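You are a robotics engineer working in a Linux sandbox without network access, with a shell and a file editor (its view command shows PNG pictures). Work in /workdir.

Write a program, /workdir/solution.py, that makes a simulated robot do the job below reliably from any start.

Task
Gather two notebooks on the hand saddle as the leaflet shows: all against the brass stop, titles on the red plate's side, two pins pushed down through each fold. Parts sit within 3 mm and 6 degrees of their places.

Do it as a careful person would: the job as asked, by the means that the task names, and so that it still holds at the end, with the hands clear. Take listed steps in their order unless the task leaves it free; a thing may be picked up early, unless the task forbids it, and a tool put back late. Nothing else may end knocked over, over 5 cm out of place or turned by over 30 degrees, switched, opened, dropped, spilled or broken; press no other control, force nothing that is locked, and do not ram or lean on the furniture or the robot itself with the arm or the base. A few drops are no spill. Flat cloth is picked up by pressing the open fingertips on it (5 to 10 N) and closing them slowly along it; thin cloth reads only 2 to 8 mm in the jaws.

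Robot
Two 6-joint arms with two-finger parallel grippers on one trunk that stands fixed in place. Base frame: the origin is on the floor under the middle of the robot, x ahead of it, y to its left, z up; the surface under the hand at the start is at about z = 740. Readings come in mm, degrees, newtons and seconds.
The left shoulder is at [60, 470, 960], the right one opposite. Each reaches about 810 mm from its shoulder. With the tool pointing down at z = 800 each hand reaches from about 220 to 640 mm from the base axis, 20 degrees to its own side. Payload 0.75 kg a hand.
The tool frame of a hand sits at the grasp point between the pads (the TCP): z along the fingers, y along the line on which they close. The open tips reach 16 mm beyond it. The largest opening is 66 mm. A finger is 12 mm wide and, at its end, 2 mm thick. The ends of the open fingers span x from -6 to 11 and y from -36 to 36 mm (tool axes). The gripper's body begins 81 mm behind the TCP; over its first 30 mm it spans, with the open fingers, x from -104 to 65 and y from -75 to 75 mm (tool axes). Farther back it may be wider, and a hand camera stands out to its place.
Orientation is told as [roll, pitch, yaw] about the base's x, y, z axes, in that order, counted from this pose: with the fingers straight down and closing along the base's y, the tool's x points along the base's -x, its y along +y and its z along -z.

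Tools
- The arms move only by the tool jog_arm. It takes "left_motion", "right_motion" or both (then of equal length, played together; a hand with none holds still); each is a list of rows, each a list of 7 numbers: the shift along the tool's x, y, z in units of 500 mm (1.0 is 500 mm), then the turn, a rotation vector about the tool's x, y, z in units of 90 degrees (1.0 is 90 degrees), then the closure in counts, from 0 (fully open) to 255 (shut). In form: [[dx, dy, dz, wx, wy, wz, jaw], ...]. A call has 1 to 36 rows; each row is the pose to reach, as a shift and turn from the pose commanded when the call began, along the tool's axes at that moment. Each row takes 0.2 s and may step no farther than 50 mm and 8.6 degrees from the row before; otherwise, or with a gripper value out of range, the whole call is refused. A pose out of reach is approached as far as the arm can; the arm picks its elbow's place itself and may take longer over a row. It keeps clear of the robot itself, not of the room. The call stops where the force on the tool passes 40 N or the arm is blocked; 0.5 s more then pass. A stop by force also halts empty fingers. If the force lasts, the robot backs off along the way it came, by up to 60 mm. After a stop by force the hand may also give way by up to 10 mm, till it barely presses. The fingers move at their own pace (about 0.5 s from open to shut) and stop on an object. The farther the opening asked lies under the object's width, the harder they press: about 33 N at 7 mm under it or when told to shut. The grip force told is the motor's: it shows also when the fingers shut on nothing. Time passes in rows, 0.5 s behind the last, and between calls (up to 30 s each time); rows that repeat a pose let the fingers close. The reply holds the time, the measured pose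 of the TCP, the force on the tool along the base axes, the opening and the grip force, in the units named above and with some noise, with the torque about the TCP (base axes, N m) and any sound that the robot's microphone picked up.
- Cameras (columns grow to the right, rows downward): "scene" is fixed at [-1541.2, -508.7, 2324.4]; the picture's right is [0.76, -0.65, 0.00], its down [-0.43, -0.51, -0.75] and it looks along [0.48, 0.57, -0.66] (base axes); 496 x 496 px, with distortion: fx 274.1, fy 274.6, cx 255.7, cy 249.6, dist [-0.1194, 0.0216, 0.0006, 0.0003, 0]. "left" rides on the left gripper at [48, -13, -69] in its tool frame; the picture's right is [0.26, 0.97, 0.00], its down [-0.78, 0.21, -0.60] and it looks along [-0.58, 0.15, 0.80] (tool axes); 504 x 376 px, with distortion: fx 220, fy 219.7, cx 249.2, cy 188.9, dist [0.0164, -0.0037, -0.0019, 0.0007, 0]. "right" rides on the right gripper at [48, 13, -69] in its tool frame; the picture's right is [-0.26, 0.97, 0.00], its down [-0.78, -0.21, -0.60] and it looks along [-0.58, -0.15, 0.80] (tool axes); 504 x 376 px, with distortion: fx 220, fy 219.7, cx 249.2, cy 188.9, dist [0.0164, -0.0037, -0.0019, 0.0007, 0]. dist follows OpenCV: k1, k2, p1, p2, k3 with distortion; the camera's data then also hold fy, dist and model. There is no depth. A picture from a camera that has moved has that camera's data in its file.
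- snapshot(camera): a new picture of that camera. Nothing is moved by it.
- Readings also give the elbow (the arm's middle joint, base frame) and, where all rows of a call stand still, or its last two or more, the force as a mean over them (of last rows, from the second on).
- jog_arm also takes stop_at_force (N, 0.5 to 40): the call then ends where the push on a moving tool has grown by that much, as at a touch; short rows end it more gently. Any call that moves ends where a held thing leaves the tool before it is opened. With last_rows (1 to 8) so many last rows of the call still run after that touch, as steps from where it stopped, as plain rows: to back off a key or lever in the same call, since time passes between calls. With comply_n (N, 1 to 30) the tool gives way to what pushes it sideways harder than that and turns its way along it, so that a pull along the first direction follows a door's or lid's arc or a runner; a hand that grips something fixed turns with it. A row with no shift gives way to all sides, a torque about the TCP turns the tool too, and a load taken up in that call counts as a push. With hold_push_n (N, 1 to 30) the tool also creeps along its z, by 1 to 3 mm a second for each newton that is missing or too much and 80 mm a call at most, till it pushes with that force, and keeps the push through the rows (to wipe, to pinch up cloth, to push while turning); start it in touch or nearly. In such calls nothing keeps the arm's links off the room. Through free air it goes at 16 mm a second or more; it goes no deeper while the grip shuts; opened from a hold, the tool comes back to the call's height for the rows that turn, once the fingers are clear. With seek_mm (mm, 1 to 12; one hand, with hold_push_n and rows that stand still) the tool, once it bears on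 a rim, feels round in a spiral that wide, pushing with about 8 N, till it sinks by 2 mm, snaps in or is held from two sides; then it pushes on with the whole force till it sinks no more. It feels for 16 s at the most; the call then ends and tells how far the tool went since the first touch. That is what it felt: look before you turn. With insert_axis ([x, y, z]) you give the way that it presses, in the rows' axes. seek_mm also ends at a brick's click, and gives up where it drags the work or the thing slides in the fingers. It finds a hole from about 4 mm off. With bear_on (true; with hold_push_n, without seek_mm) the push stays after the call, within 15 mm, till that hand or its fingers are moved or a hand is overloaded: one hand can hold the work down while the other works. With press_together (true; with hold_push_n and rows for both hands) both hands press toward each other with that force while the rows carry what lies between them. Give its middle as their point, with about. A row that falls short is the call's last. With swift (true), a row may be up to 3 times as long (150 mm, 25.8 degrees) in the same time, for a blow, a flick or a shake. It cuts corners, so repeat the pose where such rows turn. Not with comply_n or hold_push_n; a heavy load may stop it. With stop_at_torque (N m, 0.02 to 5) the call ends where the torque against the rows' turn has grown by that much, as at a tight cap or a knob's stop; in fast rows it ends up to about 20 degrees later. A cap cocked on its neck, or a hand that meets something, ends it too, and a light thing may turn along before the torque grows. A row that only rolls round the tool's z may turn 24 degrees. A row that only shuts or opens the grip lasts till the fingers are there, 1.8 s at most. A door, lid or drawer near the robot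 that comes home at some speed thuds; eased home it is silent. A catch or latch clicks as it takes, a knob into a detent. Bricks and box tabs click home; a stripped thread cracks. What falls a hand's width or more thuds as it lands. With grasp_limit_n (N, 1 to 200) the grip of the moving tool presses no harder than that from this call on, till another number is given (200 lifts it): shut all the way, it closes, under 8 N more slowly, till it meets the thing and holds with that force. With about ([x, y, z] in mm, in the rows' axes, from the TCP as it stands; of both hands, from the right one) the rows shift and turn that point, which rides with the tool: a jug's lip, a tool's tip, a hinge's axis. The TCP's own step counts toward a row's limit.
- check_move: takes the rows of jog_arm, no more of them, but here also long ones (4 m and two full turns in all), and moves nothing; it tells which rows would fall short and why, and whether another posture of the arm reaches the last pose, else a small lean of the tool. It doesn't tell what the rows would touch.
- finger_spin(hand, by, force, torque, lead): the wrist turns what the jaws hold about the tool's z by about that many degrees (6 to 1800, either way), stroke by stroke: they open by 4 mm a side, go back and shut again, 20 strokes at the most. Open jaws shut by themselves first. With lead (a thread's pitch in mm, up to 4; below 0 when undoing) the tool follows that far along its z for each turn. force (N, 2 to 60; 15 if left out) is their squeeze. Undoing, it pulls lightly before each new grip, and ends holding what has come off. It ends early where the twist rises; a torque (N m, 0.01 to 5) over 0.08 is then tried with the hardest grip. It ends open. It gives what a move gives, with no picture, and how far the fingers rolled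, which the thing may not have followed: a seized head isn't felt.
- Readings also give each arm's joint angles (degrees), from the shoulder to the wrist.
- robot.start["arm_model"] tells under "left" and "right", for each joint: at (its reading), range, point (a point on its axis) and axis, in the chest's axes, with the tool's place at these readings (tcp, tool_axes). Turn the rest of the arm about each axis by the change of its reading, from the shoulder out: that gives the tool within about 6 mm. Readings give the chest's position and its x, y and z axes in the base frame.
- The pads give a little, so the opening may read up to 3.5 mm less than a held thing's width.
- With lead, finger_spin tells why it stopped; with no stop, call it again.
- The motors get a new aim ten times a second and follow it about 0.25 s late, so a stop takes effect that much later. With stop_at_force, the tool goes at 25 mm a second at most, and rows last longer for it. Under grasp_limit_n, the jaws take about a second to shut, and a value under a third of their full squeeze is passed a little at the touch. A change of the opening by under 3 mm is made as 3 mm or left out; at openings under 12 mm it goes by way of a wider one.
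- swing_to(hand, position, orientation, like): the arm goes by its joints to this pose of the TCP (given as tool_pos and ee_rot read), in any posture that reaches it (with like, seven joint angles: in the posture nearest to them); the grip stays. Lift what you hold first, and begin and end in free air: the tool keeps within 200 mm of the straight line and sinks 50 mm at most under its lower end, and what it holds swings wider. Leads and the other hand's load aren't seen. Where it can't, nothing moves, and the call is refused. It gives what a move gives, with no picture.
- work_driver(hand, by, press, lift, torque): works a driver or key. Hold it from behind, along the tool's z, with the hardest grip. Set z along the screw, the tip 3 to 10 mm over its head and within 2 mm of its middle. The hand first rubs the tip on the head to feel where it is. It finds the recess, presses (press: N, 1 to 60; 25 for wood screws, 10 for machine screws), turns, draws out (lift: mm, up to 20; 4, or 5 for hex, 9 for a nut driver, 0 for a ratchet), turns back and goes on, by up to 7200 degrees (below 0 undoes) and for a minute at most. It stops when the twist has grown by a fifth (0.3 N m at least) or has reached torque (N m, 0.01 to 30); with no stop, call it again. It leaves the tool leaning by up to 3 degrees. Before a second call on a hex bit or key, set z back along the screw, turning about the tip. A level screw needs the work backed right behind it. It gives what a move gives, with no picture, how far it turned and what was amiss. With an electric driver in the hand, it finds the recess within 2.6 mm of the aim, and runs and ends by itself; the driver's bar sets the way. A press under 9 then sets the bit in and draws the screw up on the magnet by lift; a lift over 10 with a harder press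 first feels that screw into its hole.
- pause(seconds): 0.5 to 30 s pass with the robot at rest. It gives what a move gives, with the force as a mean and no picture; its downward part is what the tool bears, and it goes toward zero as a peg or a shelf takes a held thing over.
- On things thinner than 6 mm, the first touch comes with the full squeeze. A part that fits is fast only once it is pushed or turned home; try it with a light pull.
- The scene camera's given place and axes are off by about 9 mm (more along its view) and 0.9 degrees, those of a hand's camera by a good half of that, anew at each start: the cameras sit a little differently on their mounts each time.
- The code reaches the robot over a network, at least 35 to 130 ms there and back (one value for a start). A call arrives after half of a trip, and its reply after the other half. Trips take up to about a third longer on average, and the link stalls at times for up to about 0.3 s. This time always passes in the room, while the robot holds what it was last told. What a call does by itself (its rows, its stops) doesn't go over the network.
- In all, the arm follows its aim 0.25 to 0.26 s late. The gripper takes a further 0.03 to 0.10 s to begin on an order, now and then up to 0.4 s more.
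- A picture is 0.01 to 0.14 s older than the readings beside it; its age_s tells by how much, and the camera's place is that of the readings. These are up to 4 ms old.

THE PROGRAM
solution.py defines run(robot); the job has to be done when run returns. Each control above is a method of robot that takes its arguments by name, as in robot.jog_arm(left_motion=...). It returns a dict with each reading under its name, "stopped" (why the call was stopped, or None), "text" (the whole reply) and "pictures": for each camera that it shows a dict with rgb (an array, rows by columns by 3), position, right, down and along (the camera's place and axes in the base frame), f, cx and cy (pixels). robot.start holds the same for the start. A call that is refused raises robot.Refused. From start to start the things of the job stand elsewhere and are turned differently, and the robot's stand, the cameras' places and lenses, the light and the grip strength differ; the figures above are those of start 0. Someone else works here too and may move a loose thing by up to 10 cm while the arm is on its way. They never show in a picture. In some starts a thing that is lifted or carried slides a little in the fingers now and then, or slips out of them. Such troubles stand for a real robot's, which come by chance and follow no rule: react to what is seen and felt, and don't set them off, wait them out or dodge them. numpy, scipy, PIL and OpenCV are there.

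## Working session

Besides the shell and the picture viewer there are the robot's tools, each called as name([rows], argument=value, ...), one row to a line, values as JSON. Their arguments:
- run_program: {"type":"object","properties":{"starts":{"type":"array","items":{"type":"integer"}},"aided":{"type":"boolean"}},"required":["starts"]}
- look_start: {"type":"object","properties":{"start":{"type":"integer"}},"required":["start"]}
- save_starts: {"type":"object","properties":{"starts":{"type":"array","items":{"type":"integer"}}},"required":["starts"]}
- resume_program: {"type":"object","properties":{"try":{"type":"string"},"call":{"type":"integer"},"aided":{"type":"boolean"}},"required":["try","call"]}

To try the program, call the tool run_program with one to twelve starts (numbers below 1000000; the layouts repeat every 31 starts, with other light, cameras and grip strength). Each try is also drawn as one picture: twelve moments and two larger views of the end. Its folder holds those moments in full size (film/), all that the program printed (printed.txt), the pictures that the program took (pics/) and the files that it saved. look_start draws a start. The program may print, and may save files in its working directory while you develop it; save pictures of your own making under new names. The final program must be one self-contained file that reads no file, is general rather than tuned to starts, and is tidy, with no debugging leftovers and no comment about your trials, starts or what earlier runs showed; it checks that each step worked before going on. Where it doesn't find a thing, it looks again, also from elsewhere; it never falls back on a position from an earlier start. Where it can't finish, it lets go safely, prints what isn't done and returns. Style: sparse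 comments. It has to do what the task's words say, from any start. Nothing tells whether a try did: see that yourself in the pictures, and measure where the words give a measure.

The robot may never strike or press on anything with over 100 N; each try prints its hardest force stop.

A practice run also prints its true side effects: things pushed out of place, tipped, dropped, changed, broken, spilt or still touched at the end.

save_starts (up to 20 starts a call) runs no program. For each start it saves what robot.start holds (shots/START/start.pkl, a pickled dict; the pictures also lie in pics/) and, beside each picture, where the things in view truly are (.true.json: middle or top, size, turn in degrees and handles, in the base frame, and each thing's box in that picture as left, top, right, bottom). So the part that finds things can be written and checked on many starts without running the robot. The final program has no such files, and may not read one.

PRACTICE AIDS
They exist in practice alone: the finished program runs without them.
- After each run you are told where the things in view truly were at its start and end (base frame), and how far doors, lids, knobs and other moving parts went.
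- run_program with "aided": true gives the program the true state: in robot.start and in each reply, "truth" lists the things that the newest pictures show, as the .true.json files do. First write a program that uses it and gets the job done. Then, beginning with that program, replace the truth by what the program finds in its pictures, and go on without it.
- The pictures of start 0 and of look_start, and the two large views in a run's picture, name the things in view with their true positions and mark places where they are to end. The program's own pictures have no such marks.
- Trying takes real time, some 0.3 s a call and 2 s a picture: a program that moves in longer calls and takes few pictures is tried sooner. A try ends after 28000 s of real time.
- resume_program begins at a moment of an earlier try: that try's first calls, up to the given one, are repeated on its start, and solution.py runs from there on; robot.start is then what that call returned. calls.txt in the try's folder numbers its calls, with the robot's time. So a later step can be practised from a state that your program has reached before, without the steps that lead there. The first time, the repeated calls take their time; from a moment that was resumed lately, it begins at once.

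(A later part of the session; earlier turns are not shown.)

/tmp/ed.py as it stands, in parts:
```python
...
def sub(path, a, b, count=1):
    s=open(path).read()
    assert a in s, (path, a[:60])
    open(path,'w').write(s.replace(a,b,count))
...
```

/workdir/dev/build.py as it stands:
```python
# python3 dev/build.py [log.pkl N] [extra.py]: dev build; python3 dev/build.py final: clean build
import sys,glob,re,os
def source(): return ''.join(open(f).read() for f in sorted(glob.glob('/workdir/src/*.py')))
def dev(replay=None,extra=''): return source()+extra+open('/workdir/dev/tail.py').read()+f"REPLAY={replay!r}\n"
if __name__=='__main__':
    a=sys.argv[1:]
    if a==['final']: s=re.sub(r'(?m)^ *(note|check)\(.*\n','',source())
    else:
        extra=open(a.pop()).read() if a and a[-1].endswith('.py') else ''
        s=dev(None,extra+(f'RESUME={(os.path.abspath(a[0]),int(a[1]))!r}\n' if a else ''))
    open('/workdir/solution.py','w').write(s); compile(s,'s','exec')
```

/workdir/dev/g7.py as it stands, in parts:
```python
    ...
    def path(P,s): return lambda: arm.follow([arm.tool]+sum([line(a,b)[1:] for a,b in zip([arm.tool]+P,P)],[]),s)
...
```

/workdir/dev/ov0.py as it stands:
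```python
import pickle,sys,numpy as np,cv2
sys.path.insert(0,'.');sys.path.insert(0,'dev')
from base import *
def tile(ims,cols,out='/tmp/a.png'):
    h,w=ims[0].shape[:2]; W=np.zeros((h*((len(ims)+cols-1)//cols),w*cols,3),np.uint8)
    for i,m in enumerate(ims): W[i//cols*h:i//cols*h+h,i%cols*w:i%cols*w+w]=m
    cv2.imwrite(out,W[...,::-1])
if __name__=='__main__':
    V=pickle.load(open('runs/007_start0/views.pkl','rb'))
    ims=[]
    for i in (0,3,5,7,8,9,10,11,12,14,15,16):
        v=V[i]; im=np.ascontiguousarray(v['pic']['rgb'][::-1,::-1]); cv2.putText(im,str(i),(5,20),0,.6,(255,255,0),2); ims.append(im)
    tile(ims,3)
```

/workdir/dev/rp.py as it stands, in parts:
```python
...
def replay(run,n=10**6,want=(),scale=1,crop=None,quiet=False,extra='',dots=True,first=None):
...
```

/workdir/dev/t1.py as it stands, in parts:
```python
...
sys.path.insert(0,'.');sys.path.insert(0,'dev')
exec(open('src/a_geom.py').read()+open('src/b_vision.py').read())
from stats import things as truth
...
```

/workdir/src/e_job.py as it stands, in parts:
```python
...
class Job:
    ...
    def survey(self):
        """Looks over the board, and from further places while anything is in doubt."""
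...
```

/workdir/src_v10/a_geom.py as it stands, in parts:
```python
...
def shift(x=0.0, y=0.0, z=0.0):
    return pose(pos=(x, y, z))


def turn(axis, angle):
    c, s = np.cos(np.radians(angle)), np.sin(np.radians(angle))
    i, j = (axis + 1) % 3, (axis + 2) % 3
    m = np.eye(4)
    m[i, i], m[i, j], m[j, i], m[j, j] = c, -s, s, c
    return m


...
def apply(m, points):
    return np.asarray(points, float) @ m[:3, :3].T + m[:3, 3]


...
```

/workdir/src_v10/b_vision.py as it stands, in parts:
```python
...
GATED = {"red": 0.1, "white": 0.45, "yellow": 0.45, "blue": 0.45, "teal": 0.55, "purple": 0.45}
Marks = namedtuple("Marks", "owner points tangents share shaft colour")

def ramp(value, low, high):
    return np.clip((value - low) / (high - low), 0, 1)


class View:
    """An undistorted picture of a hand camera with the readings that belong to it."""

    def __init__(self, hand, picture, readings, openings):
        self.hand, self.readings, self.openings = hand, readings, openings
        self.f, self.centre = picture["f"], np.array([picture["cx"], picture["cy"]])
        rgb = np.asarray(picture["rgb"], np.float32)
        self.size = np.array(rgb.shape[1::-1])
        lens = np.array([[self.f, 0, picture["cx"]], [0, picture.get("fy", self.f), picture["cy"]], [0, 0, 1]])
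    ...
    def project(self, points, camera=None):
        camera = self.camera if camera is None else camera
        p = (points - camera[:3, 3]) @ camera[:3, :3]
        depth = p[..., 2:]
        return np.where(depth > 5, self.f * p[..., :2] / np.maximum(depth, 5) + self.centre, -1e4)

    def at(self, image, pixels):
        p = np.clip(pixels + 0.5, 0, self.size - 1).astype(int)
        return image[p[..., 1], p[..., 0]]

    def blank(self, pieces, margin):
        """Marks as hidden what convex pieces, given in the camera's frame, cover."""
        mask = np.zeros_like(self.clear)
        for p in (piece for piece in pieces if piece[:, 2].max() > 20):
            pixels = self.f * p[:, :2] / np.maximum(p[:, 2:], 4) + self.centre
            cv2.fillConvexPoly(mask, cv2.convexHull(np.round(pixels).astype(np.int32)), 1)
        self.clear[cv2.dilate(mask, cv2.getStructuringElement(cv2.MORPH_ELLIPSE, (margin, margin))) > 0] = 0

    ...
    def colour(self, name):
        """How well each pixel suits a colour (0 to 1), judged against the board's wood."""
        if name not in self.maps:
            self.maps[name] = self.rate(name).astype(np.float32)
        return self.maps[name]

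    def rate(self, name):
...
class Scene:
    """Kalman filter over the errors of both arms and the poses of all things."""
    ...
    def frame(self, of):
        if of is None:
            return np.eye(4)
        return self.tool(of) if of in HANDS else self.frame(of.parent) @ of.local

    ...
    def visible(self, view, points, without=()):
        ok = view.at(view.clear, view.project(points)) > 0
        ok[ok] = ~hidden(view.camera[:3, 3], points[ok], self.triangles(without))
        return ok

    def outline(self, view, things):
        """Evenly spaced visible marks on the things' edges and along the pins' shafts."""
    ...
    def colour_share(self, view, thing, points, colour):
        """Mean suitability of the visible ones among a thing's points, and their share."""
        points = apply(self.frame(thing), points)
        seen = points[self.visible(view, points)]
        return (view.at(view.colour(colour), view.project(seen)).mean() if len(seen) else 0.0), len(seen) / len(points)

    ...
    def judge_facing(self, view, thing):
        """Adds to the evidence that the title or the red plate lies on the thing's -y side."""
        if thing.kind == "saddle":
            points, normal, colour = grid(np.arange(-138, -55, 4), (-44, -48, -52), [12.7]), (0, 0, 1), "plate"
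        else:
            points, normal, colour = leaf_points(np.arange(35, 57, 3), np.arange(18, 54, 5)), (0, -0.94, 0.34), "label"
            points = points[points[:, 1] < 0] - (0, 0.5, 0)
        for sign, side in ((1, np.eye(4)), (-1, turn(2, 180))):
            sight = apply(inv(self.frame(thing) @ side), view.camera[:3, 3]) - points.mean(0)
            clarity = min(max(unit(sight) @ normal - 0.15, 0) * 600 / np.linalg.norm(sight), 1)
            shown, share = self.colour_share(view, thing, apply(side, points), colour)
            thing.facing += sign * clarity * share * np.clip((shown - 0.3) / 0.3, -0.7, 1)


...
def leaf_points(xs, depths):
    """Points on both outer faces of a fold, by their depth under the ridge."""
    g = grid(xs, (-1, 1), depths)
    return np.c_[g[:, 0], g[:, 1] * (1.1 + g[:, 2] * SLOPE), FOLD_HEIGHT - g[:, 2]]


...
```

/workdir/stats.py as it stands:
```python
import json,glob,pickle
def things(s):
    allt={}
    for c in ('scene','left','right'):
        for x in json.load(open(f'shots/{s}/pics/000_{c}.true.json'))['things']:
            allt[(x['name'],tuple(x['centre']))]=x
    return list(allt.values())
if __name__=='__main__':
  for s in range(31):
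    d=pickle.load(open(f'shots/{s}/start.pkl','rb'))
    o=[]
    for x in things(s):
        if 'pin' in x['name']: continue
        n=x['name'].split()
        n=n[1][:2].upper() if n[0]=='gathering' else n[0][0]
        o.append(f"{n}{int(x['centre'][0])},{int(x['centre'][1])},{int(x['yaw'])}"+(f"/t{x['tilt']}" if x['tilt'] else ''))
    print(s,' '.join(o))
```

View /tmp/a.png

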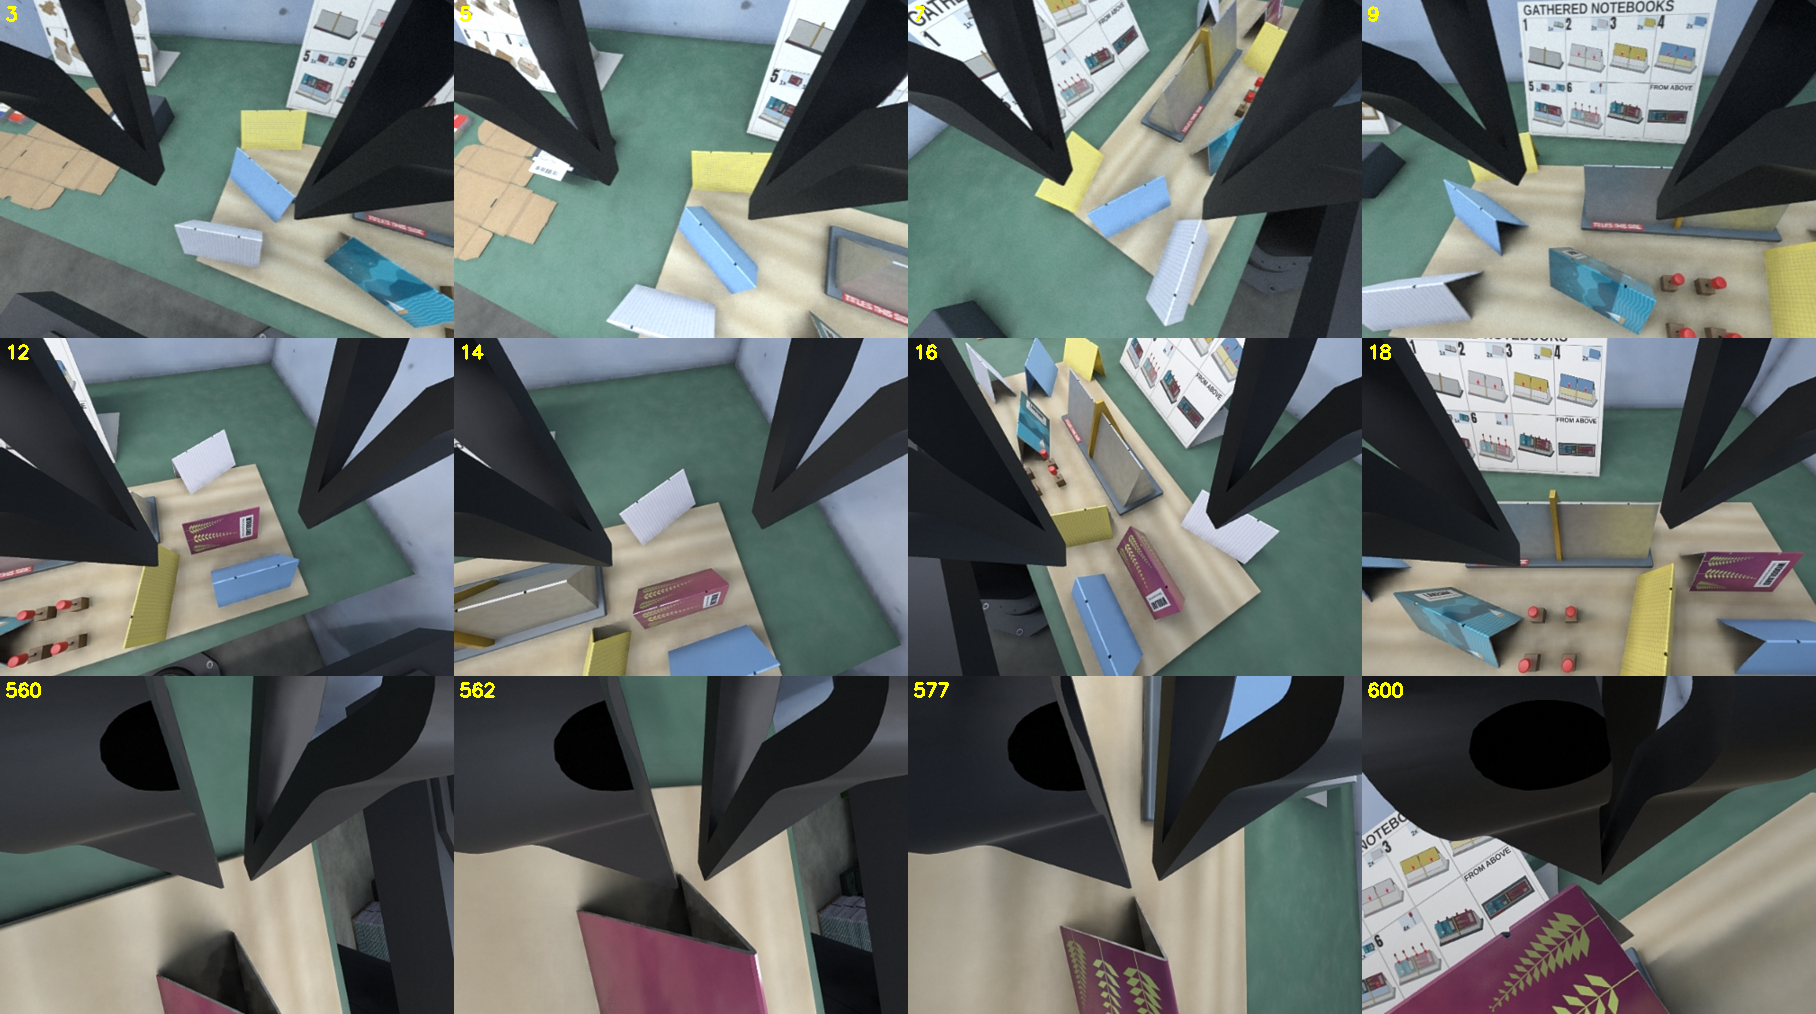

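```bash
cd /workdir; cat > /tmp/f1.py <<'EOF'
import sys; sys.path[:0]=['/workdir','/workdir/dev']
import rp
EX='''
_jf=Scene.judge_facing
IMS=[]
def jf(self,view,thing):
    b=thing.facing; _jf(self,view,thing)
    if thing.colour=="purple" and abs(thing.facing-b)>0.05:
        out=[]
        points=leaf_points(np.arange(35, 57, 3), np.arange(18, 54, 5)); points = points[points[:, 1] < 0] - (0, 0.5, 0)
        im=view.image.astype(np.uint8).copy()
        for side,c in ((np.eye(4),(0,255,0)),(turn(2,180),(255,0,0))):
            P=apply(self.frame(thing)@side,points); P=P[self.visible(view,P)]
            if len(P): out.append((len(P),np.percentile(view.at(view.tone-view.wood,view.project(P)),[25,50,75],0).round().tolist(),view.at(view.colour("label"),view.project(P)).mean().round(2)))
            else: out.append(None)
            for p in view.project(P): cv2.circle(im,tuple(p.astype(int)),0,c)
        for p in view.project(self.outline(view,[thing]).points): cv2.circle(im,tuple(p.astype(int)),1,(255,255,0))
        print(view.hand,round(thing.facing-b,2),view.wood.round(),out); IMS.append(im[::-1,::-1].copy())
Scene.judge_facing=jf
'''
G,_=rp.replay(sys.argv[1],19,(),extra=EX)
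from ov0 import tile
tile(G['IMS'],3)
EOF
OMP_NUM_THREADS=1 python3 /tmp/f1.py 043_start96 | tail -20
```

```text
right 0.49 [  5.0 -11.0 527.0] [None, (64, [[-1.0, 0.0, -34.0], [-1.0, 2.0, -26.0], [19.0, 17.0, -20.0]], 0.0)]
right -0.13 [  5.0 -11.0 521.0] [(64, [[20.0, 6.0, -37.0], [27.0, 13.0, -34.0], [34.0, 20.0, -30.0]], 0.0), (64, [[-1.0, 2.0, -11.0], [-1.0, 2.0, -6.0], [6.0, 6.0, -2.0]], 0.0)]
right 0.35 [  5.0 -11.0 532.0] [(64, [[13.0, 6.0, -35.0], [15.0, 9.0, -35.0], [17.0, 11.0, -34.0]], 0.0), (64, [[-3.0, 3.0, -49.0], [-2.0, 4.0, -45.0], [13.0, 14.0, -38.0]], 0.01)]
right 0.28 [  5.0 -12.0 516.0] [None, (64, [[-33.0, 3.0, -47.0], [-1.0, 5.0, -38.0], [12.0, 16.0, -13.0]], 0.05)]
[19] survey [4.9, 1.4, 1.0] [1.5, 1.7, 1.6, 1.6, 1.5, 1.7, 1.5, 1.4, 1.1, 1.4, 1.4, 1.5, 1.5]
[19] cpu 7
```

View /tmp/a.png

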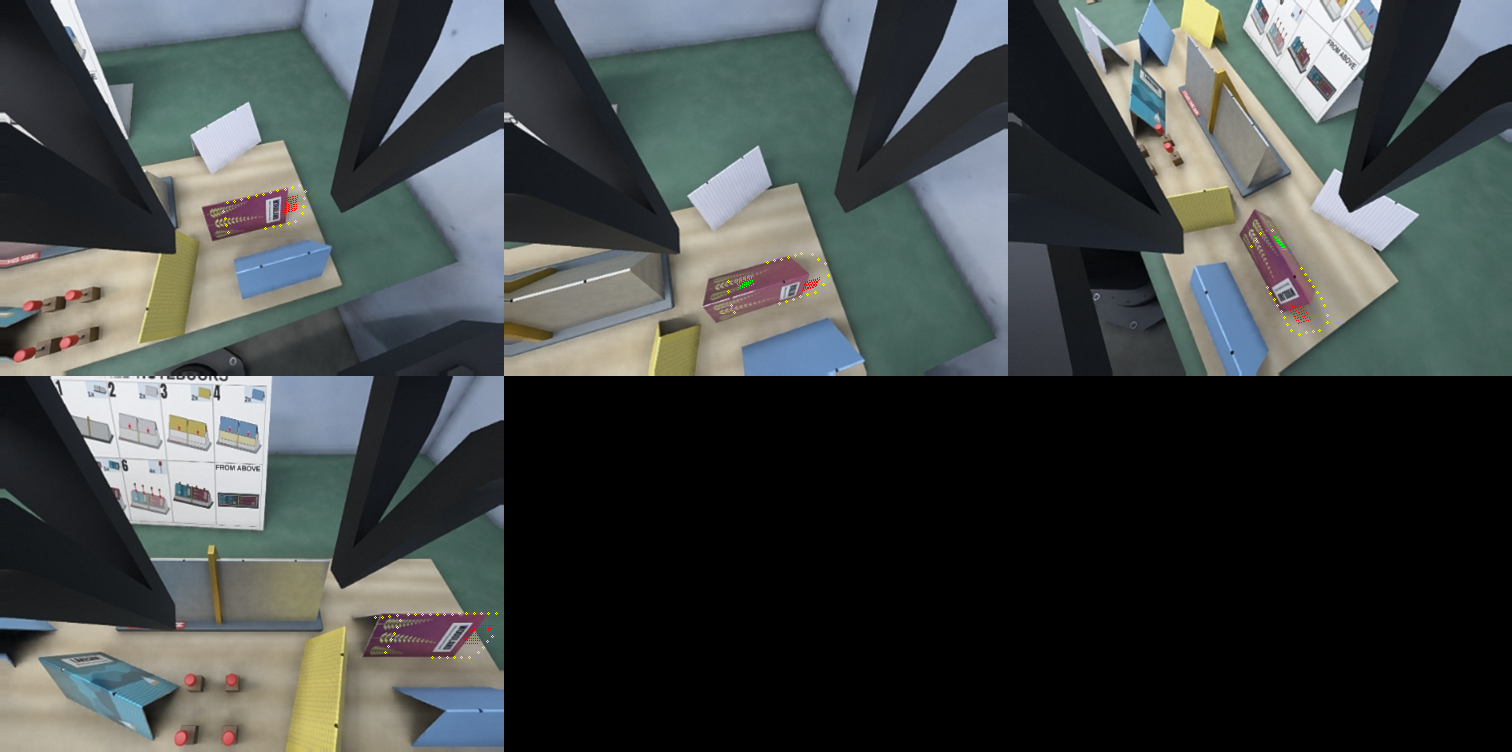

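```bash
cd /workdir; cat > /tmp/f2.py <<'EOF'
import sys; sys.path[:0]=['/workdir','/workdir/dev']
import rp
EX='''
_l=Job.locate
IMS=[]
def loc(self,views):
    _l(self,views)
    t=[t for t in self.parts if t.colour=="purple"][0]
    for v in views[-4:]:
        c=v.project(apply(self.scene.frame(t),(0,0,43))).astype(int); a=np.clip(c-75,0,v.size-150)
        cut=lambda m:cv2.resize(m[a[1]:a[1]+150,a[0]:a[0]+150],None,fx=2,fy=2,interpolation=0)[::-1,::-1]
        IMS.append(cut(v.image.astype(np.uint8)))
        for n in ("purple","red","label"): IMS.append(cut(np.dstack([v.colour(n)*255]*3).astype(np.uint8)))
        T=v.tone-v.wood; m=(T[...,0]>20)&(T[...,1]>8); print(np.percentile(T[m],[10,50,90],0).round().tolist())
Job.locate=loc
'''
G,_=rp.replay(sys.argv[1],19,(),extra=EX)
from ov0 import tile
tile(G['IMS'],4)
EOF
OMP_NUM_THREADS=1 python3 /tmp/f2.py 043_start96 | tail -20; ls dev shots | head -120
```

```text
[[24.0, 12.0, -59.0], [46.0, 33.0, -44.0], [56.0, 52.0, 4.0]]
[[23.0, 13.0, -41.0], [34.0, 23.0, -30.0], [44.0, 30.0, -21.0]]
[[22.0, 13.0, -60.0], [36.0, 29.0, -50.0], [49.0, 48.0, -32.0]]
[[25.0, 14.0, -65.0], [46.0, 38.0, -46.0], [56.0, 53.0, -2.0]]
[19] survey [4.9, 1.4, 1.0] [1.5, 1.7, 1.6, 1.6, 1.5, 1.7, 1.5, 1.4, 1.1, 1.4, 1.4, 1.5, 1.5]
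[19] cpu 7
dev:
ba0.py
ba1.py
base.py
boxcal.py
build.py
col.py
col2.py
dr.py
dump.py
e1.py
e10.py
e11.py
e12.py
e2.py
e3.py
e4.py
e5.py
e6.py
e7.py
e8.py
e9.py
ed.py
fing.py
fing2.py
fit0.py
fr.py
g1.py
g10.py
g2.py
g3.py
g4.py
g5.py
g6.py
g7.py
g8.py
g9.py
h1.py
hv.py
im.py
k1.py
k2.py
mont.py
n.sh
ov0.py
p1.py
pl.sh
rp.py
s.py
s.sh
show.py
states.py
sv.py
sv2.py
t1.py
t2.py
t3.py
t4.py
t5.py
t6.py
t7.py
tail.py
top.py
x1.py
x2.py
x3.py

shots:
0
1
10
11
12
13
14
15
16
17
18
19
2
20
21
22
23
24
25
26
27
28
29
3
30
4
5
6
7
8
9
```

View /tmp/a.png

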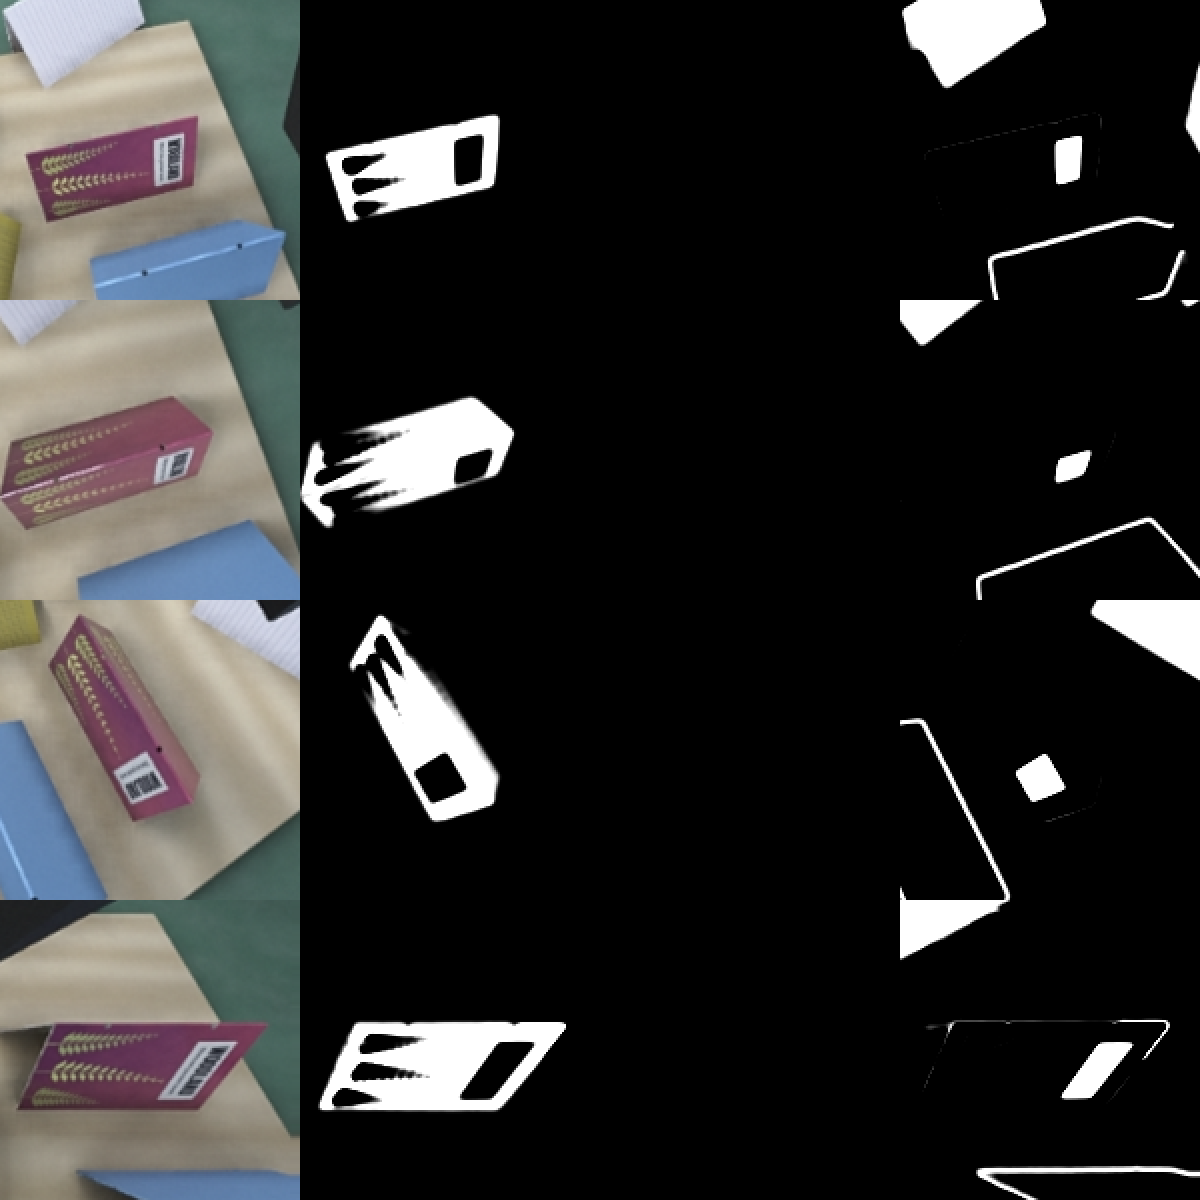

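```bash
cd /workdir; cat dev/sv.py; cat dev/build.py; cat dev/tail.py; ls -d runs/*/ | wc -l; du -sh runs; df -h /workdir | tail -1
```

```text
# survey replay: python3 dev/sv.py log.pkl [draw] -> errors against the truth of the start
import sys,pickle; sys.path[:0]=['/workdir','/workdir/dev']
import build; from ov0 import tile
from stats import things as truth
def survey(log,draw=False,extra=''):
    G={}; exec(build.dev((log,10**6),extra),G); np=G['np']; cv2=G['cv2']; G['note']=lambda *a:None
    views=[]; sn=G['Arm'].snap
    def snap(a): v=sn(a); views.append(v); return v
    G['Arm'].snap=snap
    G['REC']=rec=G['Recorder'](None,pickle.load(open(log,'rb')),10**6); job=G['Job'](rec)
    try: job.arms["right"].swing(G["parking"]("right")); job.survey()
    except G['EndOfLog']: print('end of log')
    except G['Trouble'] as e: print('Trouble',e)
    sc=job.scene; s=int(log.split('start')[1].split('/')[0]); th=truth(s%31); o=[]
    for t in sc.things:
        ctr=G['apply'](t.local,(0,0,{'saddle':72,'pin':-30,'board':5}.get(t.kind,43)))
        tt=min([x for x in th if x['name'].endswith(t.kind) and (t.kind in('saddle','board') or t.colour in x['name'])],key=lambda x:np.linalg.norm(x['centre']-ctr))
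        sco=getattr(t,'score',0); per=360 if t.kind in('saddle','cover') else 180
        o.append(f"{t.colour[0]}{sco:.1f}({np.linalg.norm(ctr-tt['centre']):.0f};{(G['heading'](t.local)-tt['yaw']+per/2)%per-per/2:.0f})" if t.kind!='pin' else f"r{sco:.1f}({np.linalg.norm(ctr-tt['centre']):.0f})")
    print(s,' '.join(o),[round(t.facing,1) for t in sc.things if t.kind in('saddle','cover')])
    if draw:
        ims=[]; print(sc.errors['left'][:6],sc.errors['right'][:6],sc.wood)
        for v in views:
            sc.aim(v); P=sc.outline(v,sc.things).points; im=(v.image*(0.6+0.4*v.clear[...,None])).astype(np.uint8)
            for a in v.project(P): cv2.circle(im,tuple(((a+.5)*16-8).astype(int)),10,(255,0,255),-1,cv2.LINE_AA,4)
            ims.append(np.ascontiguousarray(im[::-1,::-1]))
        tile(ims,3)
    return G,job,views
if __name__=='__main__':
    d=sys.argv[-1]=='draw'
    for f in sys.argv[1:len(sys.argv)-d]: survey(f,d)
# python3 dev/build.py [log.pkl N] [extra.py]: dev build; python3 dev/build.py final: clean build
import sys,glob,re,os
def source(): return ''.join(open(f).read() for f in sorted(glob.glob('/workdir/src/*.py')))
def dev(replay=None,extra=''): return source()+extra+open('/workdir/dev/tail.py').read()+f"REPLAY={replay!r}\n"
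if __name__=='__main__':
    a=sys.argv[1:]
    if a==['final']: s=re.sub(r'(?m)^ *(note|check)\(.*\n','',source())
    else:
        extra=open(a.pop()).read() if a and a[-1].endswith('.py') else ''
        s=dev(None,extra+(f'RESUME={(os.path.abspath(a[0]),int(a[1]))!r}\n' if a else ''))
    open('/workdir/solution.py','w').write(s); compile(s,'s','exec')

# ---- dev harness
import pickle, os, sys, traceback, time
np.set_printoptions(suppress=True,precision=1,linewidth=200,floatmode='fixed')
REC=None
np.set_printoptions(legacy='1.25')
def odd(job,thing):
    o=[f'{t.colour}{t.support:.2f}/{t.samples}' for t in job.scene.things if t is not thing and t.tracked and t.parent not in HANDS and t.samples>=20 and t.support<.45]
    return ['odd']+o if o else []
def note(*a):
    if not a: return
    if REC is None or REC.r is None: print(f"[{len(REC.log) if REC else ''}]",*a)
    elif len(REC.log)>=len(REC.old):
        with open('notes.txt','a') as f: print(f"[{len(REC.log)}]",*a,file=f)
def describe(g):
    if g is None: return ''
    z=-g[:3,2]; return f"along{np.degrees(np.arcsin(z[0])):.0f} across{np.degrees(np.arctan2(z[1],z[2])):.0f} off{apply(g,TIP)[0]:.0f} cam{np.sign(g[0,0]):+.0f}"
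def true_thing(thing,sc):
    c=apply(sc.frame(thing),(0,0,{'saddle':72,'pin':-30,'board':5}.get(thing.kind,43)))
    L=[x for x in REC.truth if x['name'].endswith(thing.kind) and (thing.kind in('saddle','board') or thing.colour in x['name'])]
    return min(L,key=lambda x:np.linalg.norm(x['centre']-c)) if L else None
def check(tag,job,thing):
    sc=job.scene; S=sc.frame(job.saddle); m=inv(S)@sc.frame(thing); k={'pin':-30}.get(thing.kind,43)
    o=f"{tag} {thing.colour} sup{thing.support:.2f}/{thing.samples} S{job.saddle.support:.2f}/{job.saddle.samples} est{apply(m,(0,0,k))} rpy{(Rotation.from_matrix(m[:3,:3]).as_euler('xyz',degrees=True)+90)%180-90}"
    t,s=true_thing(thing,sc),true_thing(job.saddle,sc)
    if t and s:
        yaw=s['yaw']+180*(np.cos(np.radians(s['yaw']-heading(S)))<0)
        o+=f" true{apply(inv(standing(*s['centre'][:2],yaw)),t['centre'])} y{(t['yaw']-yaw+90)%180-90:.0f} t{t['tilt']}"
    if t and thing.parent in HANDS: o+=f" hand{apply(inv(sc.tool(thing.parent)),t['centre'])}"
    for h in HANDS:
        if job.arms[h].held: o+=f" F{job.arms[h].force} o{job.arms[h].opening}"
    note(o)
    if HOOK: HOOK(tag,job,thing)
HOOK=globals().get('HOOK')
def verdict(T):
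    S=[x for x in T if x['name'].endswith('saddle')]
    if not S: return 'no saddle'
    B=inv(standing(*S[0]['centre'][:2],S[0]['yaw'])); good=0; bad=[]
    for x in T:
        c=apply(B,x['centre']); n=x['name']; dy=(x.get('yaw',0)-S[0]['yaw']+180)%360-180
        if n.endswith('register pin'): e=min(np.linalg.norm(c-(a,0,127)) for a in(-109,-39,39,109)); a=x['tilt']
        elif 'folded' in n:
            z=dict(white=84,yellow=88,blue=92).get(n.split()[0],96); xs=dict(teal=[-74],purple=[74]).get(n.split()[0],[-74,74])
            e=min(np.linalg.norm(c-(a,0,z)) for a in xs); a=max(x['tilt'],abs(dy if z==96 else (dy+90)%180-90))
        else: continue
        if e<2.4 and a<5: good+=1
        else: bad.append(f"{n.split()[0]}{c.round().astype(int)}a{a:.0f}")
    return f"GOOD {good} bad {' '.join(bad[:4])}"
def _pack(r):
    r=dict(r)
    if r.get('pictures'): r['pictures']={k:dict(v,rgb=cv2.imencode('.png',np.asarray(v['rgb']))[1]) for k,v in r['pictures'].items()}
    return r
def _unpack(r):
    r=dict(r)
    if r.get('pictures'): r['pictures']={k:dict(v,rgb=cv2.imdecode(v['rgb'],1)) for k,v in r['pictures'].items()}
    return r
class EndOfLog(BaseException): pass
class Recorder:
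    def __init__(s,robot,old=None,n=None):
        s.r=robot; s.log=[]; s.old=old['log'][:n] if old else []; s.truth=[]
        s.start=_unpack(old['start']) if old else robot.start
        s.Refused=robot.Refused if robot else type('Refused',(Exception,),{})
    def __getattr__(s,name):
        def call(**kw):
            def is_trim(n,kw):
                r=kw.get('left_motion') or kw.get('right_motion'); return n=='jog_arm' and len(r) in(2,4) and np.allclose(r[0],r[1])
            def key(n,kw):
                r=kw.get('left_motion') or kw.get('right_motion')
                return (n,kw.get('camera')) if not r else ('left_motion' in kw,is_trim(n,kw),r[0][6],'grasp_limit_n' in kw)
            k=len(s.log); j=k
            while j<len(s.old) and key(*s.old[j][:2])!=key(name,kw) and s.old[j][0]!='snapshot' and not(is_trim(name,kw)): j+=1
            if j<len(s.old) and key(*s.old[j][:2])==key(name,kw) or j==len(s.old): s.log+=s.old[k:j]; k=j
            if k<len(s.old) and name=='jog_arm' and key(*s.old[k][:2])!=key(name,kw):
                return [e[2] for e in s.log if e[0]!='snapshot' and not isinstance(e[2],str)][-1]
            if k<len(s.old):
                if s.old[k][0]!=name: print('DIVERGED at',k,s.old[k][0],name); raise EndOfLog
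                s.log.append(s.old[k]); r=s.old[k][2]
                if isinstance(r,str): raise s.Refused(r)
                r=_unpack(r)
            else:
                if s.r is None: raise EndOfLog
                try: r=getattr(s.r,name)(**kw)
                except s.Refused as e: s.log.append((name,kw,str(e))); note('REFUSED',name,e); raise
                s.log.append((name,kw,_pack(r)))
            if r.get('stopped'): note('STOPPED',r['stopped'])
            if r.get('truth') and name=='snapshot':
                t=r['truth']; s.truth=t['things'] if isinstance(t,dict) else t
            return r
        return call
_follow=Arm.follow
def _fo(self,*a,**k):
    if REC.old and len(REC.log)>=len(REC.old) and not getattr(self,'live',0):
        self.live=1; self.bias=np.zeros(6); self.settle()
    return _follow(self,*a,**k)
Arm.follow=_fo
STATES={}
def get_state(job):
    sc=job.scene; T=sc.things; ix=lambda t:T.index(t) if isinstance(t,Thing) else t
    return copy.deepcopy(dict(scene={k:v for k,v in vars(sc).items() if k!='things'},things=[{k:ix(v) for k,v in vars(t).items() if k!='shape'} for t in T],
        arms={h:{k:ix(v) for k,v in vars(a).items() if k not in('robot','scene','reply')} for h,a in job.arms.items()},stacks={h:[ix(t) for t in s] for h,s in job.stacks.items()},pins=[ix(t) for t in job.pins],
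        rest={k:getattr(job,k) for k in('holes','rounds','levels','pin_lean')}))
def set_state(job,s):
    sc=job.scene; T=sc.things; ob=lambda i:T[i] if isinstance(i,int) else i
    vars(sc).update(s['scene']); vars(job).update(s['rest'])
    for t,d in zip(T,s['things']): vars(t).update(d); t.parent=ob(t.parent)
    for h,d in s['arms'].items(): a=job.arms[h]; vars(a).update(d); a.held=ob(a.held); a.reply=REC.start
    job.stacks={h:[T[i] for i in v] for h,v in s['stacks'].items()}; job.pins=[T[i] for i in s['pins']]
def _keep(f):
    def g(job,*a):
        STATES.setdefault(len(REC.log),get_state(job)); return f(job,*a)
    return g
Job.gather,Job.fasten=_keep(Job.gather),_keep(Job.fasten)
RESUME=globals().get('RESUME')
def resume(robot):
    log,n=RESUME; old=pickle.load(open(log,'rb')); s=old['states'][n] if 'states' in old else pickle.load(open(log+'.states','rb'))[n]
    REC.start=_unpack(old['start']); REC.log=old['log'][:n]; REC.truth=[]
    init=Job.__init__
    def i2(job,r): init(job,r); set_state(job,s)
    Job.__init__=i2
    def work(job):
        if hasattr(job,'assemble'): return job.assemble()
        while job.holes: job.persist(job.fasten)
    Job.work=work
_run=run
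def run(robot):
    global REC
    REC=Recorder(robot,*((pickle.load(open(REPLAY[0],'rb')),REPLAY[1]) if REPLAY else ()))
    t0=time.process_time()
    if RESUME: resume(robot)
    try: _run(REC)
    except EndOfLog: pass
    except Exception as e:
        note(traceback.format_exc()); print('EXC',len(REC.log),repr(e))
    finally:
        if robot and 'truth' in robot.start: REC.old=[]; REC.snapshot(camera='scene'); print(verdict(REC.truth))
        note('cpu',round(time.process_time()-t0))
        if robot: pickle.dump(dict(start=_pack(REC.start),log=REC.log,states=STATES),open('log.pkl','wb'))
def truerr(job,pin):
    sc=job.scene; t,s=true_thing(pin,sc),true_thing(job.saddle,sc)
    if not(t and s): return ''
    S=sc.frame(job.saddle); yaw=s['yaw']+180*(np.cos(np.radians(s['yaw']-heading(S)))<0); m=inv(S)@sc.frame(pin)
    return f"err{apply(m,(0,0,-30))-apply(inv(standing(*s['centre'][:2],yaw)),t['centre'])} tilt{np.degrees(np.arccos(m[2,2])):.0f}/{t['tilt']}"
101
7.4G	runs
/dev/vda        252G  9.6G   72G  12% /
```

```bash
cd /workdir; cp -r src src_v11; cat dev/ed.py; python3 - <<'EOF'
import sys; sys.path[:0]=['dev']
from ed import sub
sub('b_vision','''            self.maps[name] = self.rate(name).astype(np.float32)
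''','''            self.maps[name] = self.rate(name).astype(np.float32)
            if name in PRINTED:
                self.maps[name] = cv2.morphologyEx(self.maps[name], cv2.MORPH_CLOSE, disc(21))
''') if 0 else 0
EOF
ls runs | awk -F_ '$1>=30' | tr '\n' ' '
```

```text
import re
def sub(path, a, b, count=1):
    s=open(path).read()
    assert a in s, (path, a[:60])
    open(path,'w').write(s.replace(a,b,count))
def cut(path, a, z, b):
    s=open(path).read(); i=s.index(a); j=s.index(z,i) if z else len(s)
    open(path,'w').write(s[:i]+b+s[j:])
030_start2 030_start5 031_start2 031_start4 032_start4 033_start0 034_start10 034_start11 034_start2 034_start3 034_start4 034_start6 035_start0 035_start10 035_start4 036_start17 036_start18 036_start23 036_start5 036_start6 037_start6 038_start6 039_start6 040_start32 040_start36 040_start40 040_start45 041_start36 042_start46 042_start47 042_start50 042_start51 042_start55 042_start59 042_start63 042_start71 043_start100 043_start101 043_start103 043_start104 043_start93 043_start95 043_start96 043_start97 043_start98 043_start99 044_start100 045_start100 046_start100 
```

```bash
cd /workdir; python3 - <<'EOF'
import sys; sys.path[:0]=['dev']
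from ed import sub
B='src/b_vision.py'
sub(B,'''            self.maps[name] = self.rate(name).astype(np.float32)
''','''            self.maps[name] = self.rate(name).astype(np.float32)
            if name in PRINTED:
                self.maps[name] = cv2.morphologyEx(self.maps[name], cv2.MORPH_CLOSE, disc(21))
''')
sub(B,'''Marks = namedtuple''','''PRINTED = ("teal", "purple")
Marks = namedtuple''')
sub(B,'''class View:''','''def disc(size):
    return cv2.getStructuringElement(cv2.MORPH_ELLIPSE, (size, size))


class View:''')
sub(B,'cv2.dilate(mask, cv2.getStructuringElement(cv2.MORPH_ELLIPSE, (margin, margin)))','cv2.dilate(mask, disc(margin))')
sub(B,'''            shown, share = self.colour_share(view, thing, apply(side, points), colour)
            thing.facing += sign * clarity * share * np.clip((shown - 0.3) / 0.3, -0.7, 1)
''','''            shown, share = np.array([self.colour_share(view, thing, apply(side @ shift(x), points), colour)
                                     for x in (0, -24, -12, 12)]).T
            evidence = (share * ramp(shown, 0.3, 0.6)).max() - 0.6 * share[0] * ramp(-shown.max(), -0.3, -0.1)
            thing.facing = np.clip(thing.facing + sign * clarity * evidence, -2.5, 2.5)
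''')
EOF
cat > dev/sv3.py <<'EOF'
# first survey round of many logs: errors of saddle and covers, facing
import sys,os,glob,pickle; sys.path[:0]=['/workdir','/workdir/dev']
import rp,sv
for r in sys.argv[1:]:
    try: sv.survey(f'/workdir/runs/{r}/log.pkl')
    except Exception as e: print(r,'EXC',repr(e))
EOF
A="034_start10 034_start11 034_start2 034_start3 034_start4 034_start6 035_start0 036_start17 036_start18 036_start23 036_start5 040_start32 040_start36 040_start40 040_start45 042_start46"
B="042_start47 042_start50 042_start51 042_start55 042_start59 042_start63 042_start71 043_start100 043_start101 043_start103 043_start104 043_start93 043_start95 043_start96 043_start97 043_start98 043_start99"
export OMP_NUM_THREADS=1; (python3 dev/sv3.py $A > /tmp/sa.txt 2>&1 &  python3 dev/sv3.py $B > /tmp/sb.txt 2>&1; wait); cat /tmp/sa.txt /tmp/sb.txt | sed -E 's/ r1\.[3-9]\([0-9]\)//g'
```

```text
Shell command timed out.
Tool interaction exceeded 880.0 seconds.
```

```bash

```

```text
(no output)
```

```bash
ps aux | grep python | head; cat /tmp/sa.txt /tmp/sb.txt | sed -E 's/ r1\.[3-9]\([0-9]\)//g'
```

```text
agent    13924  0.0  0.0   4320  2700 ?        S    06:02   0:00 grep python
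```

```bash
cd /workdir; grep -n "PRINTED" src/b_vision.py; export OMP_NUM_THREADS=1 OPENBLAS_NUM_THREADS=1; time timeout 200 python3 -u dev/sv3.py 043_start96
```

```text
5:PRINTED = ("teal", "purple")
63:            if name in PRINTED:
96 w0.0(3;0) s1.5(4;0) w1.7(6;0) w1.6(2;-0) y1.6(2;-0) y1.5(6;-1) b1.7(1;0) b1.5(5;-0) t1.5(4;-0) p1.4(3;2) r1.4(4) r1.4(4) r1.5(3) r1.5(3) [2.5, 1.3, 2.0]
real	0m8.773s
user	0m8.440s
sys	0m0.196s
```

```bash
cd /workdir; export OMP_NUM_THREADS=1 OPENBLAS_NUM_THREADS=1
A="034_start10 034_start11 034_start2 034_start3 034_start4 034_start6 035_start0 036_start17 036_start18 036_start23 036_start5 040_start32 040_start36 040_start40 040_start45 042_start46 042_start47 042_start50 042_start51 042_start55 042_start59 042_start63 042_start71 043_start100 043_start101 043_start103 043_start104 043_start93 043_start95 043_start97 043_start98 043_start99"
echo $A | tr ' ' '\n' | timeout 500 xargs -P2 -n1 timeout 60 python3 -u dev/sv3.py > /tmp/sa.txt 2>&1; sed -E 's/ r1\.[3-9]\([0-9]\)//g' /tmp/sa.txt
```

```text
10 w0.0(5;-1) s1.4(6;-1) w1.5(6;-1) w1.6(6;-1) y1.6(8;-1) y1.6(3;-1) b1.6(3;-0) b1.6(6;-0) t1.6(5;-0) p1.5(4;-1) [2.5, 2.3, 2.5]
11 w0.0(5;-0) s1.5(6;-0) w1.6(7;-0) w1.5(5;-0) y1.6(3;-0) y1.6(8;-1) b1.6(2;-0) b1.5(8;-0) t1.5(6;-0) p1.5(4;-1) [2.5, 1.3, 1.6]
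3 w0.0(3;0) s1.6(3;0) w1.6(5;0) w1.6(2;-0) y1.6(2;-0) y1.5(5;-2) b1.6(1;0) b1.6(5;-0) t1.4(3;-0) p1.4(4;1) [2.5, 1.3, 2.0]
2 w0.0(6;-0) s1.5(6;-0) w1.6(6;-0) w1.4(6;0) y1.5(5;-0) y1.5(7;-1) b1.6(4;-1) b1.5(7;-0) t1.6(7;-1) p1.5(6;-1) [2.5, 2.2, 2.5]
6 w0.0(6;-0) s1.5(6;-1) w1.6(6;-0) w1.6(6;-0) y1.5(7;-1) y1.6(4;-1) b1.6(5;-1) b1.5(7;-0) t1.6(4;-1) p1.5(7;0) [2.5, 2.3, 2.5]
4 w0.0(5;-0) s1.6(5;-0) w1.6(4;-0) w1.6(6;0) y1.6(6;-0) y1.6(4;-0) b1.6(6;-0) b1.6(4;-0) t1.4(5;-0) p1.3(6;-0) [2.5, 1.8, 1.9]
0 w0.0(6;-1) s1.5(6;-1) w1.6(8;-0) w1.7(5;-1) y1.6(6;0) y1.5(6;-0) b1.7(7;-1) b1.5(5;-1) t1.4(5;-1) p1.4(7;0) [2.5, 1.3, 2.4]
17 w0.0(2;-0) s1.4(1;-0) w1.6(2;-0) w1.6(2;-1) y1.6(2;-0) y1.7(2;-0) b1.5(2;-0) b1.6(2;-0) t1.4(2;-0) p1.5(2;-1) [2.5, 2.0, 2.5]
18 w0.0(4;-0) s1.5(4;-0) w1.7(4;-0) w1.5(4;-0) y1.6(4;-0) y1.5(5;-0) b1.7(4;0) b1.6(4;-0) t1.6(4;0) p1.5(3;2) [2.5, 1.6, 1.4]
23 w0.0(2;0) s1.5(2;0) w1.4(6;-2) w1.5(3;0) y1.7(2;0) y1.5(2;-0) b1.6(2;0) b1.5(2;-0) t1.7(2;-0) p1.5(5;2) r1.5(51) [2.5, 2.5, 2.4]
5 w0.0(2;-0) s1.5(2;0) w1.5(2;-1) w1.6(3;-0) y1.6(3;0) y1.6(6;1) b1.3(2;0) b1.5(3;0) t1.6(2;-0) p1.5(2;1) [2.5, 1.3, 1.9]
36 w0.0(3;-0) s1.5(3;0) w1.6(4;-0) w1.6(3;-1) y1.6(3;0) y1.6(5;1) b1.6(3;0) b1.7(3;0) t1.6(3;-0) p1.5(2;1) [2.5, 1.3, 2.0]
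32 w0.0(4;0) s1.6(4;1) w1.7(5;0) w1.6(4;0) y1.6(6;0) y1.6(3;0) b1.6(5;0) b1.6(2;-0) t1.7(4;-0) p1.5(3;-0) [2.5, 2.5, 2.5]
DIVERGED at 19 jog_arm swing_to
end of log
40 w0.0(6;-1) s1.6(7;-0) w1.6(7;-1) w1.6(6;-0) y1.6(8;-0) y1.6(4;-1) b1.6(5;-1) b1.6(7;-1) t1.5(6;-1) p1.4(7;-0) [2.5, 0.8, 2.1]
45 w0.0(3;0) s1.3(4;0) w1.6(4;0) w1.5(3;-0) y1.6(3;0) y1.5(4;0) b1.7(3;0) b1.6(4;0) t1.6(3;0) p1.6(3;0) r1.5(52) [2.5, 2.5, 2.5]
46 w0.0(2;1) s1.3(2;0) w1.5(5;1) w1.6(2;1) y1.4(2;0) y1.6(3;1) b1.6(3;1) b1.4(5;0) t1.5(1;1) p1.3(6;2) r1.2(1) [2.5, 1.5, 2.1]
47 w0.0(9;0) s1.6(9;0) w1.6(10;0) w1.5(12;0) y1.5(8;0) y1.6(10;-0) b1.6(11;-1) b1.6(8;0) t1.6(9;-0) p1.5(8;-1) [2.5, 2.0, 1.8]
50 w0.0(8;-0) s1.5(7;-1) w1.5(7;-0) w1.5(7;-1) y1.4(6;0) y1.4(9;-0) b1.6(5;-0) b1.5(8;-0) t1.3(10;-2) p1.4(7;-0) [2.5, 1.0, 1.8]
51 w0.0(5;-1) s1.6(6;-1) w1.6(8;-1) w1.5(6;-1) y1.6(2;-1) y1.6(10;-1) b1.6(8;-1) b1.6(3;-1) t1.4(6;-1) p1.4(6;-0) [2.5, 1.0, 2.0]
55 w0.0(6;-1) s1.4(7;-1) w1.6(10;-1) w1.6(5;-1) y1.6(3;-1) y1.6(11;-1) b1.6(3;-1) b1.5(10;-1) t1.5(8;-1) p1.4(5;-1) [2.5, 1.7, 2.0]
59 w0.0(5;-0) s1.6(6;-0) w1.6(3;-0) w1.5(8;-0) y1.6(6;-1) y1.6(6;-1) b1.6(7;-0) b1.6(4;-0) t1.6(5;-1) p1.4(8;0) [2.5, 1.6, 2.0]
63 w0.0(2;0) s1.5(2;1) w1.6(4;2) w1.7(4;0) y1.6(5;0) y1.5(2;0) b1.6(4;0) b1.5(1;0) t1.6(4;-0) p1.5(1;-0) [2.5, 2.5, 2.5]
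71 w0.0(6;-1) s1.6(7;-0) w1.6(7;-1) w1.7(6;-0) y1.7(5;-1) y1.6(9;-0) b1.6(5;-1) b1.6(7;-1) t1.6(7;-1) p1.5(8;-0) [2.5, 2.5, 2.5]
100 w0.0(2;-0) s1.6(2;-0) w1.7(2;-0) w1.6(3;0) y1.5(2;-0) y1.6(2;-0) b1.6(2;-0) b1.6(3;1) t1.6(2;-0) p1.5(2;0) [2.5, 2.5, 1.4]
101 w0.0(4;0) s1.4(4;-0) w1.6(4;0) w1.6(4;0) y1.5(4;0) y1.6(4;0) b1.6(3;-0) b1.6(3;-0) t1.5(4;0) p1.5(4;0) [2.5, 2.3, 1.6]
103 w0.0(6;-1) s1.4(6;-1) w1.5(6;-1) w1.7(7;-1) y1.6(4;-0) y1.5(9;-1) b1.7(3;-0) b1.6(7;-0) t1.6(6;-0) p1.5(6;1) [2.5, 2.2, 2.5]
104 w0.0(6;-0) s1.5(7;-0) w1.6(8;-0) w1.5(6;-0) y1.7(4;-0) y1.6(9;-1) b1.6(3;-0) b1.5(8;-0) t1.5(6;-0) p1.5(5;-1) [2.5, 0.9, 1.6]
93 w0.0(5;-1) s1.5(6;-1) w1.7(4;-1) w1.6(8;-0) y1.6(5;0) y1.5(5;-0) b1.7(7;-1) b1.6(4;-1) t1.5(4;-1) p1.4(7;-1) [2.5, 1.3, 2.3]
97 w0.0(5;-0) s1.7(5;-0) w1.6(5;0) w1.6(4;-0) y1.6(4;-0) y1.6(6;0) b1.7(6;-0) b1.6(4;-0) t1.4(5;-0) p1.4(6;0) [2.5, 1.8, 2.0]
98 w0.0(3;-0) s1.5(3;0) w1.5(4;-0) w1.6(4;-0) y1.6(4;0) y1.6(4;1) b1.6(3;0) b1.6(3;0) t1.6(3;-0) p1.4(3;0) [2.5, 1.3, 2.0]
95 w0.0(7;-0) s1.5(7;-0) w1.5(6;-0) w1.7(7;-0) y1.6(6;-0) y1.5(8;-1) b1.7(5;-1) b1.5(8;-0) t1.7(7;-1) p1.6(6;-1) [2.5, 2.5, 2.5]
99 w0.0(4;-0) s1.5(5;-1) w1.6(6;-0) w1.6(5;-1) y1.6(4;-1) y1.5(6;-1) b1.5(7;-0) b1.6(4;-0) t1.6(3;-1) p1.6(5;-0) [2.5, 1.9, 2.5]
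```

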